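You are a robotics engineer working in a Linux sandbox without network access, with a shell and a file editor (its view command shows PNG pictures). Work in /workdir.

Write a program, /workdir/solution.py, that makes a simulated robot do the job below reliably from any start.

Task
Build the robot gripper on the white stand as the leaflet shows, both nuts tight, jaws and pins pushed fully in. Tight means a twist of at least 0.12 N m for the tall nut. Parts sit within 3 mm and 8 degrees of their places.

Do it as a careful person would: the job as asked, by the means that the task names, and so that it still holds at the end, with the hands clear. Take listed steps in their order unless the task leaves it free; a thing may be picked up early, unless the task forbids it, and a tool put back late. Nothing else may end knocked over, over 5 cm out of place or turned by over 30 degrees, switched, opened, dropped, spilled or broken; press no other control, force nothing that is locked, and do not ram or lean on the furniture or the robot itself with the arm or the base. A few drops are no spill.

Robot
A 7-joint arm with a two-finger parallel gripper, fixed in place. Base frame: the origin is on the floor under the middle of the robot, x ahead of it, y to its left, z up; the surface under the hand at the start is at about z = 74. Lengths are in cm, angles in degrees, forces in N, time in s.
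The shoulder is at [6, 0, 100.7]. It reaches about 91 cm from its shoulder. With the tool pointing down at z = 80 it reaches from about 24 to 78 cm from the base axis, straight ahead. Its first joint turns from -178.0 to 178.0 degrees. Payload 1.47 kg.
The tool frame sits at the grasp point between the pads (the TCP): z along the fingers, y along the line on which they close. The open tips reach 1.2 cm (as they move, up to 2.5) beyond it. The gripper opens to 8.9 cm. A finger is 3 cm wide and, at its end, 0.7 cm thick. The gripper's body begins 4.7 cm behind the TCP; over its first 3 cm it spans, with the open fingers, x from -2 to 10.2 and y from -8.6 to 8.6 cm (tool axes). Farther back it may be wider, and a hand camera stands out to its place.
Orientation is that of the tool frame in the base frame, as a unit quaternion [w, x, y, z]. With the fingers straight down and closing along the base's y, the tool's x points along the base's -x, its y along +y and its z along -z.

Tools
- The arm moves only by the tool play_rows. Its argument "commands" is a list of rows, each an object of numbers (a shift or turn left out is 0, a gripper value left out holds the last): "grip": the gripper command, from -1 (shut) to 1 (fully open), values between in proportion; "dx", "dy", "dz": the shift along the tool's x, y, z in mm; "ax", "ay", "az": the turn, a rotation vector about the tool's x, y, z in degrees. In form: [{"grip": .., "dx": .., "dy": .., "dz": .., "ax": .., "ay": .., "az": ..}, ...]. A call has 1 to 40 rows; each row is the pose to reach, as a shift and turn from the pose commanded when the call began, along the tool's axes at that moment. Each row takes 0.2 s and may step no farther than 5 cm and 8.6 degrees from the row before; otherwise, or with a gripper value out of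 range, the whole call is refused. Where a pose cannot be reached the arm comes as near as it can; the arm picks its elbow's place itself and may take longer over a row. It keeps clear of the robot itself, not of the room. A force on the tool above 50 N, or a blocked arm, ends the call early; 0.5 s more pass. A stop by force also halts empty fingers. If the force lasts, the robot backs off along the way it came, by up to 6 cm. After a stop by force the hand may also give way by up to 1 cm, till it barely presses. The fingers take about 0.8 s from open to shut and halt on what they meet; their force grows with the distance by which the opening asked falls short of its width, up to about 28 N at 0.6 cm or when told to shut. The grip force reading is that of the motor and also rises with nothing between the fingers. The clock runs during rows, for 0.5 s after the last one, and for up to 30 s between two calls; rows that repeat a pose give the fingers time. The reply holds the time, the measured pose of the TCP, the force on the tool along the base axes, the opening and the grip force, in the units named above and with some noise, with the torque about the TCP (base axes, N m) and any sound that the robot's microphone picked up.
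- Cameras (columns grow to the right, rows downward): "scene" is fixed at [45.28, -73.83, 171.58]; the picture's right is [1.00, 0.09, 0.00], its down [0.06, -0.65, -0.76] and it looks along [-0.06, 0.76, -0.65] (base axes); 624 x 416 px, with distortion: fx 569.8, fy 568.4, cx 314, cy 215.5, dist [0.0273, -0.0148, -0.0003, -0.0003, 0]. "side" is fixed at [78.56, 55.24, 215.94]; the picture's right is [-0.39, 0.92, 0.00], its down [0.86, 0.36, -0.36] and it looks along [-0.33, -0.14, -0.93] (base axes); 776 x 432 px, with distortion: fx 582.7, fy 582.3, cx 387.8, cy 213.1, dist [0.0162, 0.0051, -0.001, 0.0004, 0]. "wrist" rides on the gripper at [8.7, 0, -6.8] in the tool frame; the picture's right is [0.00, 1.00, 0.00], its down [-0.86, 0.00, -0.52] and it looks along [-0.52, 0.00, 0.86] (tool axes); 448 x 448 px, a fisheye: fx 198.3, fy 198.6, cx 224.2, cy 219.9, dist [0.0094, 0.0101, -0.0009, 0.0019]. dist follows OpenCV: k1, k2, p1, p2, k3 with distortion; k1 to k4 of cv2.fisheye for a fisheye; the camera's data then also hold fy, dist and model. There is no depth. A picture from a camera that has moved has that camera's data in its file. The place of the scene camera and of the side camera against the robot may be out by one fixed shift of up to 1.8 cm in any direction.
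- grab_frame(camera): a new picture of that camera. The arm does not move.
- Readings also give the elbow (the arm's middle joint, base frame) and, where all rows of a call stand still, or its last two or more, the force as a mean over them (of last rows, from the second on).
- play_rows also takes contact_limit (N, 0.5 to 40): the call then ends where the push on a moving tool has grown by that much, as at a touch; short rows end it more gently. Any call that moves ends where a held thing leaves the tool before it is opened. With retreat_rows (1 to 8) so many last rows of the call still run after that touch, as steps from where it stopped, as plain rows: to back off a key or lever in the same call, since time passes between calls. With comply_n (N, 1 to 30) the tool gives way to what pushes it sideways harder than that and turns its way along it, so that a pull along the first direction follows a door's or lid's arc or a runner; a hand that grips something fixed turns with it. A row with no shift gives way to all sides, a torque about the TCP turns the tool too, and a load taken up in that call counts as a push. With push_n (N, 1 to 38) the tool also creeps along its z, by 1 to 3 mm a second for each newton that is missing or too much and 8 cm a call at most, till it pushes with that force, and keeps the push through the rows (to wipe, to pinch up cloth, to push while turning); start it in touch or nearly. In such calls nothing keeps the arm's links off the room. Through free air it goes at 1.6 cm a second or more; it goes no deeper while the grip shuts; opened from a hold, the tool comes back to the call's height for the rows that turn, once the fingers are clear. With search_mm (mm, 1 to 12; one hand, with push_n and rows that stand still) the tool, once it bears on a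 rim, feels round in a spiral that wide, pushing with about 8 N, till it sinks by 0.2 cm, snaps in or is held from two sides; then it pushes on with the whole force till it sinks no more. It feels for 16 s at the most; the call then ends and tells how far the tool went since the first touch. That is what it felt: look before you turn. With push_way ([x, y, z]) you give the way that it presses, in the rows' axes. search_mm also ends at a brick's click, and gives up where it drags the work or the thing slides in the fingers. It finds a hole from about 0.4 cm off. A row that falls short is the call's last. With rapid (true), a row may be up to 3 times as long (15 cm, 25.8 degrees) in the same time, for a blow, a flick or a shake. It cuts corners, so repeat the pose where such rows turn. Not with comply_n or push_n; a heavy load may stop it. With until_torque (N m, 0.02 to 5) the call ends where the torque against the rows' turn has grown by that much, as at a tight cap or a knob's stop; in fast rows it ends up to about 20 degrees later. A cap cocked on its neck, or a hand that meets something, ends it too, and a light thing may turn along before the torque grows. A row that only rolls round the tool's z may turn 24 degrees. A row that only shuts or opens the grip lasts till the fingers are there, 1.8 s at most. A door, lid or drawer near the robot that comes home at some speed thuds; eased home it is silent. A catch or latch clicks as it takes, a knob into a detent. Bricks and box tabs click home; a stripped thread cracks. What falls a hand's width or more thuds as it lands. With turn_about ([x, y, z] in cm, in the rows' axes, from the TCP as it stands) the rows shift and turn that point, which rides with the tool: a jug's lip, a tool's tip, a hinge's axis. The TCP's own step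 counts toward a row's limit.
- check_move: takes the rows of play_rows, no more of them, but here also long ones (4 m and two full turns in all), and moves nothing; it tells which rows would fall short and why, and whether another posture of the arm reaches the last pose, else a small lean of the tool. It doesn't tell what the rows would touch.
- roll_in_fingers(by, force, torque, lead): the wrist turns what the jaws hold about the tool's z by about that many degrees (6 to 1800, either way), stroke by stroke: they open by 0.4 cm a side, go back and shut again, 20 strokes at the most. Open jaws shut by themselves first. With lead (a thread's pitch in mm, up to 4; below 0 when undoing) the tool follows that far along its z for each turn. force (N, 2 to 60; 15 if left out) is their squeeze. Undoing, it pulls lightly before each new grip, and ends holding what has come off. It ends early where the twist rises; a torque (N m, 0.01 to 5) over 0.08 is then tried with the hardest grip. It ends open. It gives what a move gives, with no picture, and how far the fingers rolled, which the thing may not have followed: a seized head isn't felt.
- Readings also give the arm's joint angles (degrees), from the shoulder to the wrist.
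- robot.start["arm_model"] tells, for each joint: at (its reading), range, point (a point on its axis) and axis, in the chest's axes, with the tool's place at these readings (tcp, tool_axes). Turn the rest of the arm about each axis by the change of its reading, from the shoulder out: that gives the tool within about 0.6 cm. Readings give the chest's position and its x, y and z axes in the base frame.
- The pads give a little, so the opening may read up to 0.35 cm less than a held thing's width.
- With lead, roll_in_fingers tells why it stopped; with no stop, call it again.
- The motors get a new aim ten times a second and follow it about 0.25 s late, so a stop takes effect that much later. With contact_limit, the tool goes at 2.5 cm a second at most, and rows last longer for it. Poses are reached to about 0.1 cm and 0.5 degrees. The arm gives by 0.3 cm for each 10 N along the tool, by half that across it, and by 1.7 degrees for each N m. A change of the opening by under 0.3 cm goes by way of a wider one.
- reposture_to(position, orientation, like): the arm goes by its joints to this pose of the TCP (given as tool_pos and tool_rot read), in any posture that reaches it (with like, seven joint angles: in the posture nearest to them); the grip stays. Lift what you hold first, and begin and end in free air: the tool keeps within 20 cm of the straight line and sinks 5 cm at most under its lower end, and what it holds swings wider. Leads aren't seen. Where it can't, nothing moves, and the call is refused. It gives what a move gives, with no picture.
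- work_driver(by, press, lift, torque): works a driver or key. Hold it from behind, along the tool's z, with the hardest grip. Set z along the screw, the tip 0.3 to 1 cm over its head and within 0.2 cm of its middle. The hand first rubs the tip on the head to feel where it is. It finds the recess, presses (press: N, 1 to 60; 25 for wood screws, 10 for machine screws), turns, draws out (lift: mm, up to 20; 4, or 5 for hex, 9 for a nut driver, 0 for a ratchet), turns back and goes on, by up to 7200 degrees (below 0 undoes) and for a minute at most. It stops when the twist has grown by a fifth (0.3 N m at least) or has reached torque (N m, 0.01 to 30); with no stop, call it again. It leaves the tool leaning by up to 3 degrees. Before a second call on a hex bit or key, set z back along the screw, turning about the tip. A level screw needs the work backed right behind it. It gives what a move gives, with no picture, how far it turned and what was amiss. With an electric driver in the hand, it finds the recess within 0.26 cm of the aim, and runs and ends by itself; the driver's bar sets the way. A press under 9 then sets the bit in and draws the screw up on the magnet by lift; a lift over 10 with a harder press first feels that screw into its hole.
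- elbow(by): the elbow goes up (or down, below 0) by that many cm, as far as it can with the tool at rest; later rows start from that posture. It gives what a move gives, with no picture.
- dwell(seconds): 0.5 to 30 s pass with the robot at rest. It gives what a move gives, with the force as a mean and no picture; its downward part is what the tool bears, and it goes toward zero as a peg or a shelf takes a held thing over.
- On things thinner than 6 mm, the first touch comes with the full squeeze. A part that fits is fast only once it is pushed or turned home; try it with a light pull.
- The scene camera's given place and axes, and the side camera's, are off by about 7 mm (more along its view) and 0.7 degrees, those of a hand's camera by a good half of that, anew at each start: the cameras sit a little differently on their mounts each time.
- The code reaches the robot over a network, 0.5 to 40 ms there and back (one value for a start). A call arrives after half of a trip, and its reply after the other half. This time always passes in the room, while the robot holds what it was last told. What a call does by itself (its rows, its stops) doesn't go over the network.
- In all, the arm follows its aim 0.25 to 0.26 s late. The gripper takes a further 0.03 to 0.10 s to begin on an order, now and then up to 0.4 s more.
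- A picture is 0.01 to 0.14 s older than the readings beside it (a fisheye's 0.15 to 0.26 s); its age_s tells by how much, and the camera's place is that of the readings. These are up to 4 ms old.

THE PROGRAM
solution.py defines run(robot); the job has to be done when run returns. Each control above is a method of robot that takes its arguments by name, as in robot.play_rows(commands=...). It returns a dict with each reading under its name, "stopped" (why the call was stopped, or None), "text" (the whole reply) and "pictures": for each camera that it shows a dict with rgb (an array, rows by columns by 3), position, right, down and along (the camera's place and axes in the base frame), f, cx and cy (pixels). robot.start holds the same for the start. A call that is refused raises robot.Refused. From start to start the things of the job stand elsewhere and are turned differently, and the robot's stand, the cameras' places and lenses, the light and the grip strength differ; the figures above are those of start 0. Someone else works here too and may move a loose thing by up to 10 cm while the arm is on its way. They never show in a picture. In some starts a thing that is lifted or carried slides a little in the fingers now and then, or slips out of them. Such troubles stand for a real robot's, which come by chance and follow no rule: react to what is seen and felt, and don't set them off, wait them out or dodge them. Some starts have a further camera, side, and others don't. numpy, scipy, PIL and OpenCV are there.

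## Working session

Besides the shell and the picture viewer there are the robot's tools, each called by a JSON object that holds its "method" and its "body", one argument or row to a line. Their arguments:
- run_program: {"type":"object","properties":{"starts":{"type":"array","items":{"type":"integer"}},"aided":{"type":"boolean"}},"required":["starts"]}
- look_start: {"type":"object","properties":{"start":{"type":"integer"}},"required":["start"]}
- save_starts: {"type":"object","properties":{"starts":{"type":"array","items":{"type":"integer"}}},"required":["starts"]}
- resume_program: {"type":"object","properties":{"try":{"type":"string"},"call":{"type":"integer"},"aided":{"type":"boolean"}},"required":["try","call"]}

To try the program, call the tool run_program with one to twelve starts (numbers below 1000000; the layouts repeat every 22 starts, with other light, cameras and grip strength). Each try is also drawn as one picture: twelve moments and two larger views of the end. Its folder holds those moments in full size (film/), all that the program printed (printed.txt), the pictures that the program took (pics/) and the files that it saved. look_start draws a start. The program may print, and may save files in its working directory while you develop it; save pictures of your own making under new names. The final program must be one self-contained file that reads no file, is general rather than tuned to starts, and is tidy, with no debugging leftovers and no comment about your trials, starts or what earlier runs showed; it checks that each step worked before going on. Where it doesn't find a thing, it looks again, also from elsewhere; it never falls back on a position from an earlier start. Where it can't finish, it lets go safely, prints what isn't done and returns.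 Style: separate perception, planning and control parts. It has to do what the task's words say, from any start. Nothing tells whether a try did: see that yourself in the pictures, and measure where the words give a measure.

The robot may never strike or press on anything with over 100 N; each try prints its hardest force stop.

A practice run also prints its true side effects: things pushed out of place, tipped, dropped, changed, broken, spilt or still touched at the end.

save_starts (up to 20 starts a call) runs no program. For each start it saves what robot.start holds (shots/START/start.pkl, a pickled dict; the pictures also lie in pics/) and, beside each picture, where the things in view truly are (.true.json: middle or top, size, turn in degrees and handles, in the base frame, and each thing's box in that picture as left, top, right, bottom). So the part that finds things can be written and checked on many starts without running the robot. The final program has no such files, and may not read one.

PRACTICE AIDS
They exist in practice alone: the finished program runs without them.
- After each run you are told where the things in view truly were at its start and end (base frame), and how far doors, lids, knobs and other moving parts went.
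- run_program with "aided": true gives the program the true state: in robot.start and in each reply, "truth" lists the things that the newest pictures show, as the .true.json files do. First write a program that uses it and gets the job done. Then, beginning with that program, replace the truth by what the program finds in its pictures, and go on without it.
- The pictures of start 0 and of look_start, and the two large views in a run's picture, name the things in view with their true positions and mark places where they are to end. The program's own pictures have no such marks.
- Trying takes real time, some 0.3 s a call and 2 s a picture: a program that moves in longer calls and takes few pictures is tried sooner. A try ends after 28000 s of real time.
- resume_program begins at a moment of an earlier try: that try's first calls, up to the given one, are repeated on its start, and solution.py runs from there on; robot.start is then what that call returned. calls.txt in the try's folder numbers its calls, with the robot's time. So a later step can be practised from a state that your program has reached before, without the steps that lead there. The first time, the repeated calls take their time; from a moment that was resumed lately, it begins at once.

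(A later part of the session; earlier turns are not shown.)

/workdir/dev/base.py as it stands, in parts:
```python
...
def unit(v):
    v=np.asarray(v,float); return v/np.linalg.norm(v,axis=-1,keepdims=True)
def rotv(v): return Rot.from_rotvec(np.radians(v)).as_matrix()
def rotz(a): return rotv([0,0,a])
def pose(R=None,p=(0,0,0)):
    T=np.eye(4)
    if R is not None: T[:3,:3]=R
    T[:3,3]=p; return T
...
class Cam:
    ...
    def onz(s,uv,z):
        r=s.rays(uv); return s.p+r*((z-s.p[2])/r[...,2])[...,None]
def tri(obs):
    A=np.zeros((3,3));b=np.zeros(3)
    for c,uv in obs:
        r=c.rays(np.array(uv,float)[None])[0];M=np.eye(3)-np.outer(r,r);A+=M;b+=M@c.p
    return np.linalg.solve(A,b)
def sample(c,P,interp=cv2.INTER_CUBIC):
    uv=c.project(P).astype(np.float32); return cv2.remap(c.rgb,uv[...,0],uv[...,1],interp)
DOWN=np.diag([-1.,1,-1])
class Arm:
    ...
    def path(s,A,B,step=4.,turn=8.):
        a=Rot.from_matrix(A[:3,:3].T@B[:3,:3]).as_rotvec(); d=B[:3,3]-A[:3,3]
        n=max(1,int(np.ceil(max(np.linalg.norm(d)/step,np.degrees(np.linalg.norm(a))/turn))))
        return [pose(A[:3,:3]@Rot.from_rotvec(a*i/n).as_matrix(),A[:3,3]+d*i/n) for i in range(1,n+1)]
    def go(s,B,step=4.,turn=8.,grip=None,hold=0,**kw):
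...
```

View /workdir/pics/v.png

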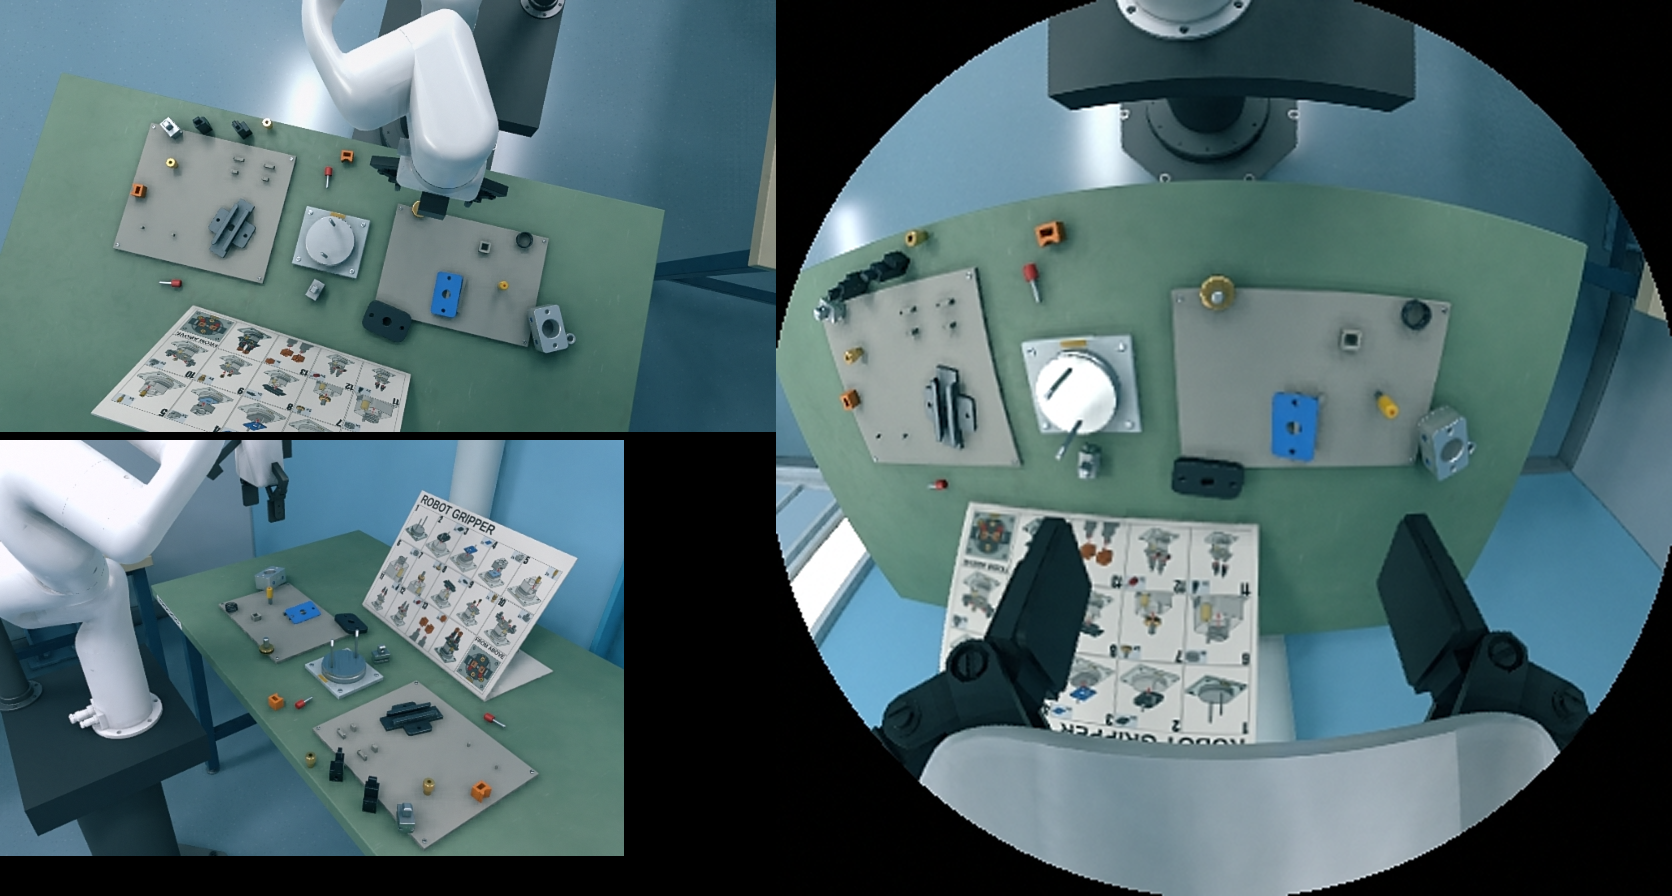

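```bash
cd /workdir; python3 - <<'E'
import sys;sys.path.insert(0,'dev')
from base import *
import pickle
np.set_printoptions(precision=1,suppress=True)
d=pickle.load(open(f'shots/19/start.pkl','rb'))
a=Cam(d['pictures']['side']);b=Cam(d['pictures']['scene']);w=Cam(d['pictures']['wrist'])
W=lambda x,y:(w,((x-776)/2-.25,y/2-.25))
print('BR',tri([(a,(193,306)),(b,(485,702-440)),W(969,502)]))
print('BL',tri([(a,(411,374)),(b,(362,604-440)),W(1259,523)]))
print('TR',tri([(a,(91,412)),(b,(577,557-440))]))
print('stand',w.onz(np.array([W(1022,341)[1],W(1132,335)[1],W(1141,432)[1],W(1042,433)[1]]),75))
print('matL',w.onz(np.array([W(1172,289)[1],W(1451,302)[1],W(1183,467)[1]]),74.8))
print('matR',w.onz(np.array([W(975,267)[1],W(1022,466)[1],W(875,462)[1]]),74.8))
print('studs',tri([(a,(333,221)),(b,(332,642-440)),W(1046,398)]),tri([(a,(322,262)),(b,(357,631-440)),W(1059,458)]))
E
```

```text
BR [ 65.4 -34.7  74.6]
BL [68.3  8.1 74.2]
TR [ 80.3 -35.4 101.6]
stand [[ 40.9 -18.3  75. ]
 [ 41.   -5.8  75. ]
 [ 52.3  -5.9  75. ]
 [ 52.3 -18.3  75. ]]
matL [[36.5 -1.6 74.8]
 [36.4 27.5 74.8]
 [57.2 -1.5 74.8]]
matR [[ 32.1 -22.9  74.8]
 [ 57.3 -22.7  74.8]
 [ 57.5 -52.2  74.8]]
studs [ 44.8 -12.1  83.5] [ 51.6 -12.1  83.4]
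```

```bash
cd /workdir; cat dev/base.py > solution.py; cat >> solution.py <<'E'
import pickle,os,time
def run(robot):
    print(os.getcwd(),os.listdir('.'),[m for m in dir(robot) if m[0]!='_'])
    A=Arm(robot)
    BL=np.array([68.3,8.1,74.4]);ex=unit([-2.9,-42.8,0]);fw=np.array([-ex[1],ex[0],0]);ey=fw*np.cos(np.radians(61))+[0,0,np.sin(np.radians(61))]
    n=np.cross(ey,ex)
    z=n*np.cos(np.radians(0))-ey*np.sin(np.radians(0)); y=np.cross(z,ey);y=unit(y);x=np.cross(y,z)
    R=np.array([x,y,z]).T
    out=[];first=True
    for r in range(3):
        for c in (range(5) if r%2==0 else range(4,-1,-1)):
            P=BL+ex*(5+8.2*c)+ey*(22.3-8.5*r)
            cam=P-n*10.5
            T=pose(R,cam-R@[8.7,0,-6.8])
            if r==2:
                R2=rotv(-ex*28)@R; cam=P-rotv(-ex*15)@n*11.5; T=pose(R2,cam-R2@[8.7,0,-6.8]);
                T[2,3]=max(T[2,3],86)
            if r==1: T[2,3]=max(T[2,3],86)
            if first:
                q=Rot.from_matrix(R).as_quat();p=T[:3,3]-n*12+[0,0,5]
                res=robot.reposture_to(position=p.tolist(),orientation=[q[3],*q[:3]]);print(res['text']);A.T=pose(R,p);first=False
            t=time.time();res=A.go(T);t1=time.time()
            if c==0:print(res['text'],res.keys(),res['pictures'].keys())
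            res=robot.grab_frame(camera='wrist');print(t1-t,time.time()-t1,res['clock'])
            out.append((r,c,res))
    print(res['text'])
    pickle.dump(out,open('leaf.pkl','wb'))
E
```

```text
(no output)
```

{"method": "run_program", "body": {
  "starts": [19],
  "aided": true
}}

```text
start 19: the program crashed; ended at 4 s after 3 calls; force stops 0; side effects: none; picture: runs/003_start19/film.png
truly, at the start (base frame, cm): adapter plate middle [58.8, 1.4, 75.1], turned -10.0 degrees; flat gasket middle [51.6, 10.9, 75.8], turned -88.0 degrees; gripper housing middle [52.8, 30.8, 76.2], turned 115.0 degrees; return spring middle [38.5, 22.9, 75.6], turned -42.0 degrees; gripper piston middle [37.2, 2.9, 76.5], turned 21.0 degrees; piston sensor middle [47.8, 20.3, 77.0], turned -153.0 degrees; jaw guide middle [48.7, -30.7, 75.8], turned 164.0 degrees; base jaw middle [32.9, -46.8, 76.8], turned -125.0 degrees; gripper finger middle [30.9, -41.3, 77.1], turned -136.0 degrees; locking pin middle [35.2, -15.6, 74.7], turned -80.0 degrees; finger pad middle [46.0, -49.4, 75.8], turned 93.0 degrees; base jaw middle [56.3, -12.6, 76.0], turned 163.0 degrees; gripper finger middle [30.0, -33.6, 77.1], turned 140.0 degrees; locking pin middle [61.3, -39.3, 74.7], turned -170.0 degrees; finger pad middle [30.5, -13.0, 75.0], turned -173.0 degrees; tall nut middle [27.8, -29.3, 75.3], turned 102.0 degrees
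truly, at the end (base frame, cm): adapter plate middle [58.8, 1.4, 75.1], turned -10.0 degrees; flat gasket middle [51.6, 10.9, 75.8], turned -88.0 degrees; gripper housing middle [52.8, 30.8, 76.2], turned 115.0 degrees; return spring middle [38.5, 22.9, 75.6], turned -42.0 degrees; gripper piston middle [37.2, 2.9, 76.5], turned 21.0 degrees; piston sensor middle [47.8, 20.3, 77.0], turned -153.0 degrees; jaw guide middle [48.7, -30.7, 75.8], turned 164.0 degrees; base jaw middle [32.9, -46.8, 76.8], turned -125.0 degrees; gripper finger middle [30.9, -41.3, 77.1], turned -136.0 degrees; locking pin middle [35.2, -15.6, 74.7], turned -80.0 degrees; finger pad middle [46.0, -49.4, 75.8], turned 93.0 degrees; base jaw middle [56.3, -12.6, 76.0], turned 163.0 degrees; gripper finger middle [30.0, -33.6, 77.1], turned 140.0 degrees; locking pin middle [61.3, -39.3, 74.7], turned -170.0 degrees; finger pad middle [30.5, -13.0, 75.0], turned -173.0 degrees; tall nut middle [27.8, -29.3, 75.3], turned 102.0 degrees
/workdir/runs/003_start19 ['.link', 'solution.py', 'printed.txt', 'pics'] ['Refused', 'start']
clock: 3.2
tool_pos: [60.9, 3.62, 98.93]
tool_rot: [0.017, 0.861, -0.031, 0.508]
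ft_force: [-0.1, -0.6, 0.2]
torque: [0.03, 0.02, 0.05]
finger_gap: 8.87
grip_force: 0.1
joint angles: [20.6, 2.5, -6.4, 146.2, 30.5, -32.1, -17.1]
elbow: [12.19, 1.55, 129.73]
chest position: [0.01, 0.01, 100.69]
chest axes: [[1.0, 0.0, 0.0], [0.0, 1.0, 0.0], [0.0, 0.0, 1.0]]
clock: 4.5
tool_pos: [71.55, 2.89, 88.04]
tool_rot: [0.018, 0.861, -0.031, 0.507]
ft_force: [-0.4, 0.2, -0.2]
torque: [-0.02, 0.01, -0.02]
finger_gap: 8.87
grip_force: 0.0
joint angles: [12.2, 33.8, -5.4, 124.2, 14.0, -38.8, -2.5]
elbow: [26.21, 3.75, 121.99]
joints allow a turn about the tool's z of: [300.0, -310.0]
chest position: [0.01, 0.01, 100.69]
chest axes: [[1.0, 0.0, 0.0], [0.0, 1.0, 0.0], [0.0, 0.0, 1.0]] dict_keys(['stopped', 'text', 'clock', 'tool_pos', 'tool_rot', 'ft_force', 'torque', 'finger_gap', 'grip_force', 'joint angles', 'elbow', "joints allow a turn about the tool's z of", 'chest position', 'chest axes', 'truth', 'pictures']) dict_keys([])
Traceback (most recent call last):
  File "solution.py", line 98, in run
    res=robot.grab_frame(camera='wrist');print(t1-t,time.time()-t1,res['clock'])
                                                                   ~~~^^^^^^^^^
KeyError: 'clock'
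```

```bash
cd /workdir; python3 - <<'E'
s=open('solution.py').read()
s=s.replace(";print(t1-t,time.time()-t1,res['clock'])","").replace(";print(res['text']);A.T",";A.T").replace("            if c==0:print(res['text'],res.keys(),res['pictures'].keys())\n","")
s=s.replace("print(os.getcwd(),os.listdir('.'),[m for m in dir(robot) if m[0]!='_'])","print(os.path.exists('/workdir/dev/base.py'))")
s+='''    print(res.keys(),t1-t,time.time()-t1)
    T=A.T.copy();T[:3,3]+=[-12,0,14];A.go(T)
    robot.reposture_to(position=[45,-12,100],orientation=[0,0,1,0],like=[-15,5,0,100,0,80,165]);A.T=pose(DOWN,[45,-12,100])
    items=[(t['name'],t['centre']) for t in robot.start['truth']]
    items+=[('stand',[48.2,-12.1,80]),('nut',[38.9,-44.8,75.8]),('cradle',[36,-30,75]),('socket',[41,16,75.5]),('pegs',[52,-44,75])]
    out=[];seen=set()
    items.sort(key=lambda t:t[1][1])
    for name,c in items:
        if name in seen and name not in('base jaw','gripper finger','finger pad'): continue
        seen.add(name);c=np.array(c)
        az=np.degrees(np.arctan2(c[1],c[0]))
        yaws=[az+45,az+135,az+225,az+315]
        if len(out)%8: yaws=yaws[::-1]
        for yaw in yaws:
            R=rotz(yaw)@DOWN
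            p=c+[0,0,6.5]+R@[-1.5,0,0]
            p[2]=max(p[2],82.5)
            if np.hypot(p[0]-48,p[1]+12)<13:p[2]=86.5
            if name=='locking pin' and c[0]>55: continue
            q=Rot.from_matrix(R).as_quat()
            if not out:
                robot.reposture_to(position=(p+[0,0,8]).tolist(),orientation=[q[3],*q[:3]],like=[az,20,0,100,0,80,135]);A.T=pose(R,p+[0,0,8])
            if len(out)%4==0:
                T=A.T.copy();T[2,3]=90;A.go(T);A.go(pose(R,[p[0],p[1],90]))
            r=A.go(pose(R,p),hold=1)
            g=robot.grab_frame(camera='wrist')
            out.append((name,c,r,g))
            if r['stopped']:print(name,r['stopped'])
    pickle.dump(out,open('parts.pkl','wb'))
'''
open('solution.py','w').write(s)
E
```

```text
(no output)
```

{"method": "run_program", "body": {
  "starts": [19],
  "aided": true
}}

```text
start 19: the program ran to its end; ended at 283 s after 224 calls; force stops 0; side effects: none; picture: runs/004_start19/film.png
truly, at the start (base frame, cm): adapter plate middle [58.8, 1.4, 75.1], turned -10.0 degrees; flat gasket middle [51.6, 10.9, 75.8], turned -88.0 degrees; gripper housing middle [52.8, 30.8, 76.2], turned 115.0 degrees; return spring middle [38.5, 22.9, 75.6], turned -42.0 degrees; gripper piston middle [37.2, 2.9, 76.5], turned 21.0 degrees; piston sensor middle [47.8, 20.3, 77.0], turned -153.0 degrees; jaw guide middle [48.7, -30.7, 75.8], turned 164.0 degrees; base jaw middle [32.9, -46.8, 76.8], turned -125.0 degrees; gripper finger middle [30.9, -41.3, 77.1], turned -136.0 degrees; locking pin middle [35.2, -15.6, 74.7], turned -80.0 degrees; finger pad middle [46.0, -49.4, 75.8], turned 93.0 degrees; base jaw middle [56.3, -12.6, 76.0], turned 163.0 degrees; gripper finger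 middle [30.0, -33.6, 77.1], turned 140.0 degrees; locking pin middle [61.3, -39.3, 74.7], turned -170.0 degrees; finger pad middle [30.5, -13.0, 75.0], turned -173.0 degrees; tall nut middle [27.8, -29.3, 75.3], turned 102.0 degrees
truly, at the end (base frame, cm): adapter plate middle [58.8, 1.4, 75.1], turned -10.0 degrees; flat gasket middle [51.6, 10.9, 75.8], turned -88.0 degrees; gripper housing middle [52.8, 30.8, 76.2], turned 115.0 degrees; return spring middle [38.5, 22.9, 75.6], turned -42.0 degrees; gripper piston middle [37.2, 2.9, 76.5], turned 21.0 degrees; piston sensor middle [47.8, 20.3, 77.0], turned -153.0 degrees; jaw guide middle [48.7, -30.7, 75.8], turned 164.0 degrees; base jaw middle [32.9, -46.8, 76.8], turned -125.0 degrees; gripper finger middle [30.9, -41.3, 77.1], turned -136.0 degrees; locking pin middle [35.2, -15.6, 74.7], turned -80.0 degrees; finger pad middle [46.0, -49.4, 75.8], turned 93.0 degrees; base jaw middle [56.3, -12.6, 76.0], turned 163.0 degrees; gripper finger middle [30.0, -33.6, 77.1], turned 140.0 degrees; locking pin middle [61.3, -39.3, 74.7], turned -170.0 degrees; finger pad middle [30.5, -13.0, 75.0], turned -173.0 degrees; tall nut middle [27.8, -29.3, 75.3], turned 102.0 degrees
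True
taken
dict_keys(['stopped', 'text', 'taken', 'truth', 'pictures']) 0.5224025249481201 0.6004314422607422
```

```bash
ls /workdir/runs/*
```

```text
/workdir/runs/003_start19:
calls.txt
film
film.png
pics
printed.txt
solution.py

/workdir/runs/004_start19:
calls.txt
film
film.png
leaf.pkl
parts.pkl
pics
printed.txt
solution.py
```

```bash
cd /workdir; python3 - <<'E'
import sys;sys.path.insert(0,'dev')
from base import *
import pickle
out=pickle.load(open('runs/004_start19/leaf.pkl','rb'))
BL=np.array([68.3,8.1,74.4]);ex=unit([-2.9,-42.8,0]);fw=np.array([-ex[1],ex[0],0]);ey=fw*np.cos(np.radians(61))+[0,0,np.sin(np.radians(61))]
T={}
for r,c,res in out:
    cam=Cam(res['pictures']['wrist'])
    P=BL+ex*(5+8.2*c)+ey*(22.3-8.5*r)
    u=np.linspace(-5,5,500)
    G=P+u[None,:,None]*ex-u[:,None,None]*ey
    T[r*5+c]=sample(cam,G)[...,::-1]
T[15]=T[14]*0
cv2.imwrite('pics/leafA.png',np.vstack([np.hstack([T[i] for i in range(k,k+4)]) for k in (0,4)]))
cv2.imwrite('pics/leafB.png',np.vstack([np.hstack([T[i] for i in range(k,k+4)]) for k in (8,12)]))
E
```

```text
(no output)
```

View /workdir/pics/leafA.png

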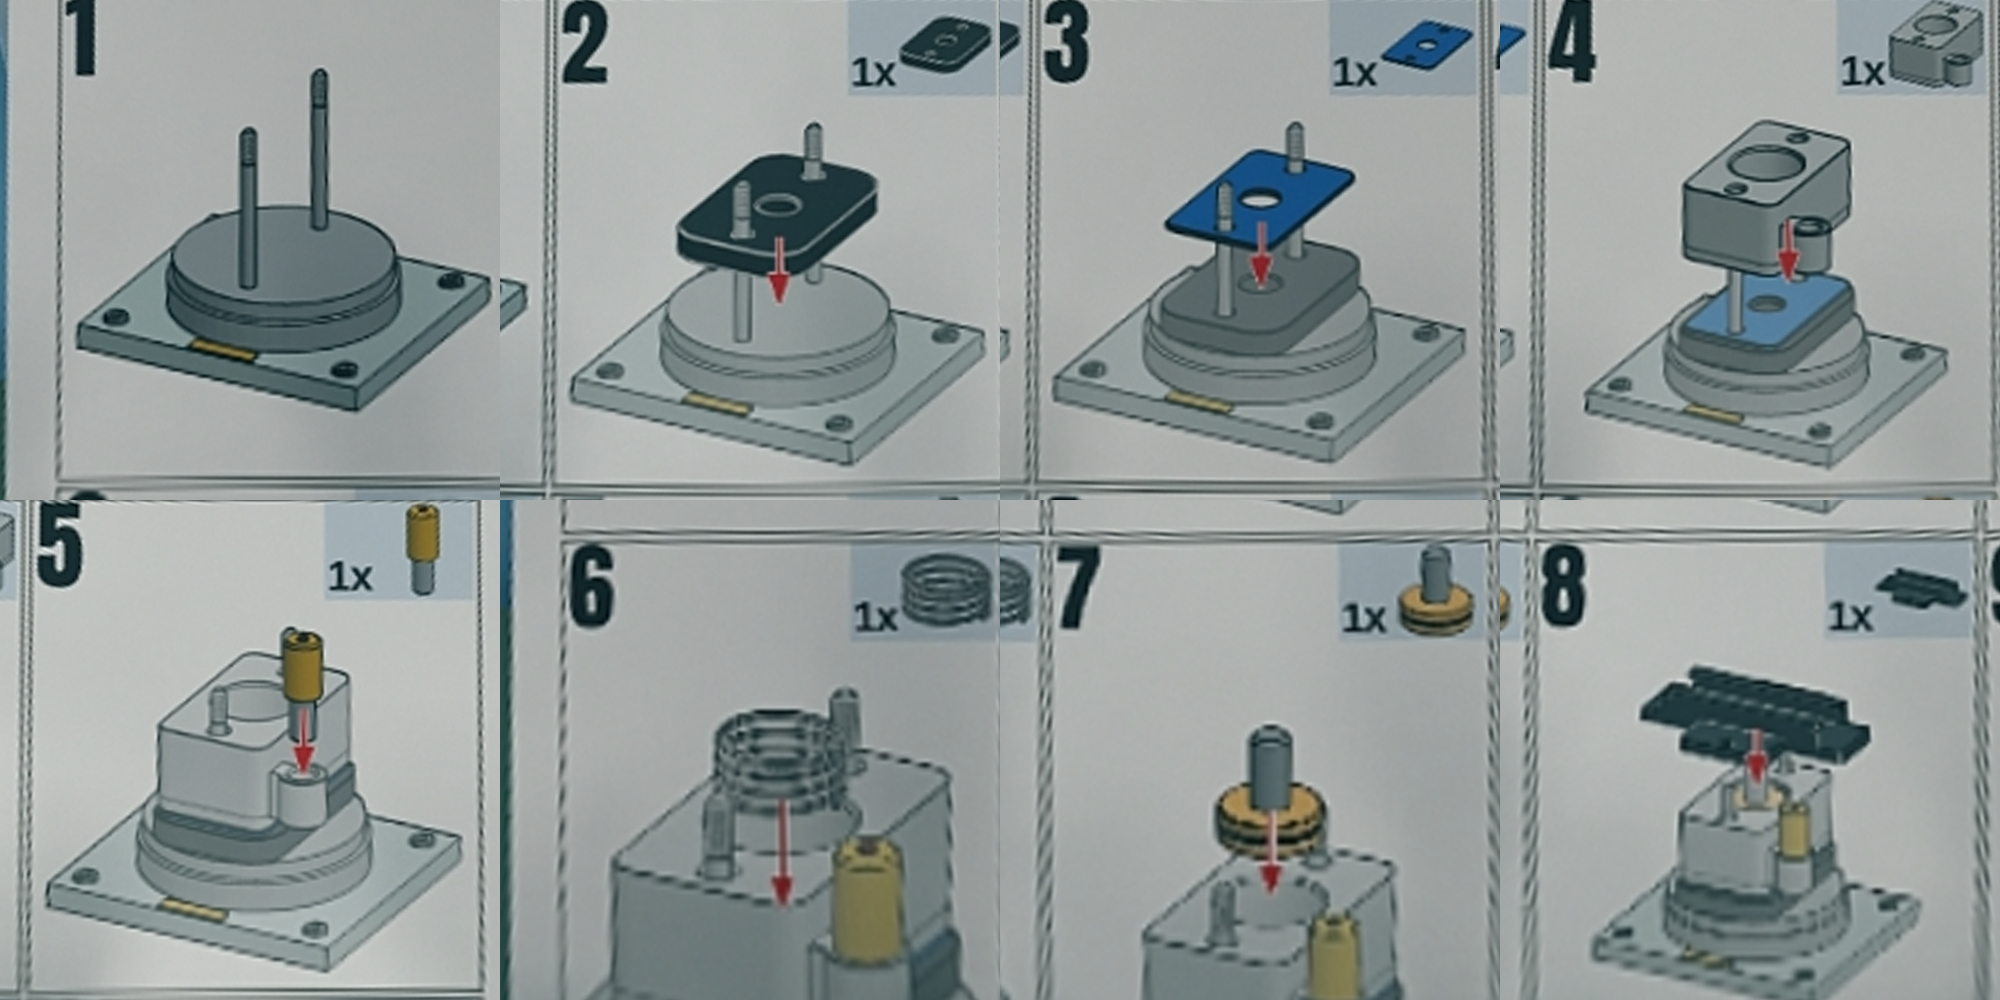

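View /workdir/pics/leafB.png

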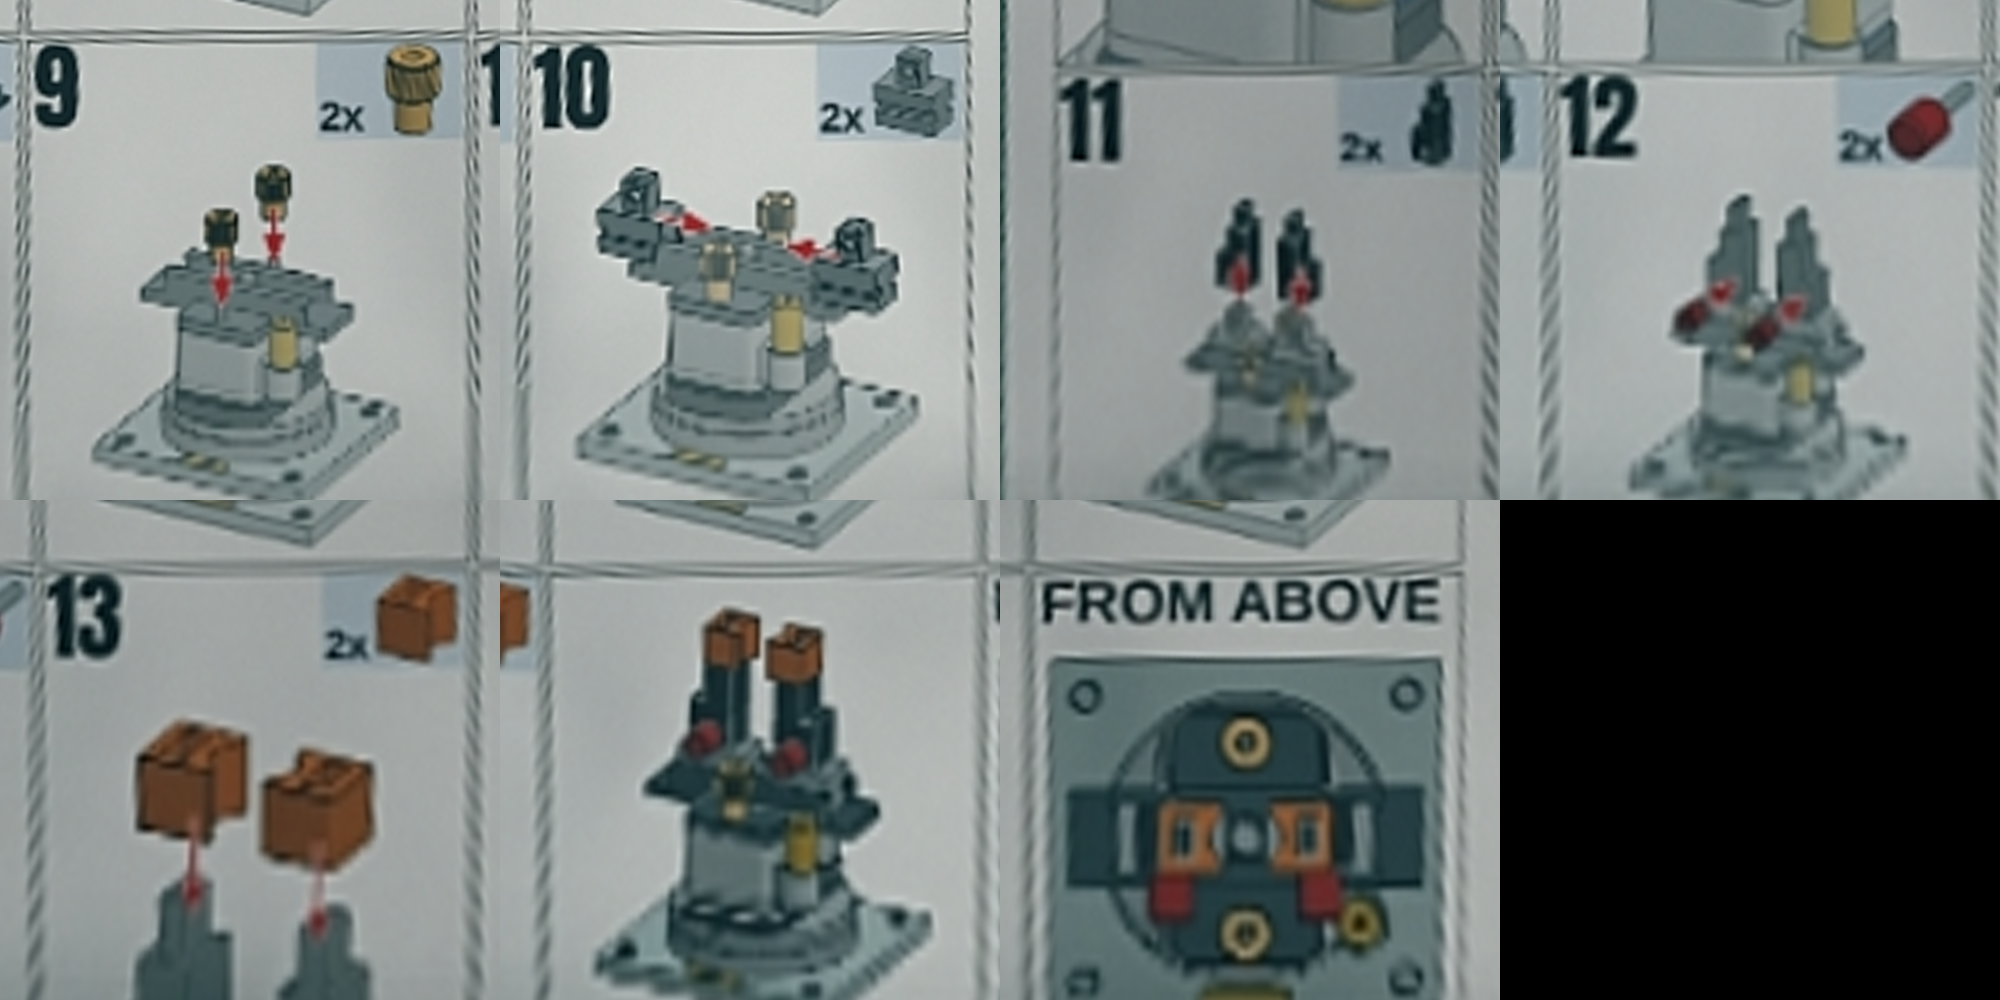

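```bash
cd /workdir; mkdir -p data; cp runs/004_start19/*.pkl data/; cat >> dev/base.py <<'E'
def view(cam,P,half,n=300,up=(0,0,1)):
    """virtual pinhole crop towards P, half-width `half` cm at P"""
    z=unit(np.array(P)-cam.p);x=unit(np.cross(z,up));y=np.cross(z,x)
    u=(np.arange(n)-(n-1)/2)*2*half/n
    return sample(cam,np.array(P)+u[None,:,None]*x+u[:,None,None]*y)
E
python3 - <<'E'
import sys;sys.path.insert(0,'dev')
from base import *
import pickle
out=pickle.load(open('data/parts.pkl','rb'))
H={'adapter plate':5.5,'flat gasket':5.5,'gripper housing':5.5,'jaw guide':6.5,'stand':8,'gripper finger':4,'cradle':5,'pegs':5}
rows={}
for i,(name,c,r,g) in enumerate(out):
    cam=Cam(g['pictures']['wrist']);v=view(cam,c,H.get(name,2.8),250)
    v=(255*(v/255.)**.65).astype(np.uint8)
    rows.setdefault(i//4,[]).append(v[...,::-1])
print([out[i*4][0] for i in rows])
R=[np.hstack(v) for v in rows.values()]
if len(R)%2:R.append(R[0]*0)
R=[np.hstack(R[i:i+2]) for i in range(0,len(R),2)]
cv2.imwrite('pics/pA.png',np.vstack(R[:5]));cv2.imwrite('pics/pB.png',np.vstack(R[5:]))
E
```

```text
['finger pad', 'base jaw', 'nut', 'pegs', 'gripper finger', 'gripper finger', 'jaw guide', 'cradle', 'tall nut', 'finger pad', 'base jaw', 'stand', 'adapter plate', 'gripper piston', 'flat gasket', 'socket', 'piston sensor', 'return spring', 'gripper housing']
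```

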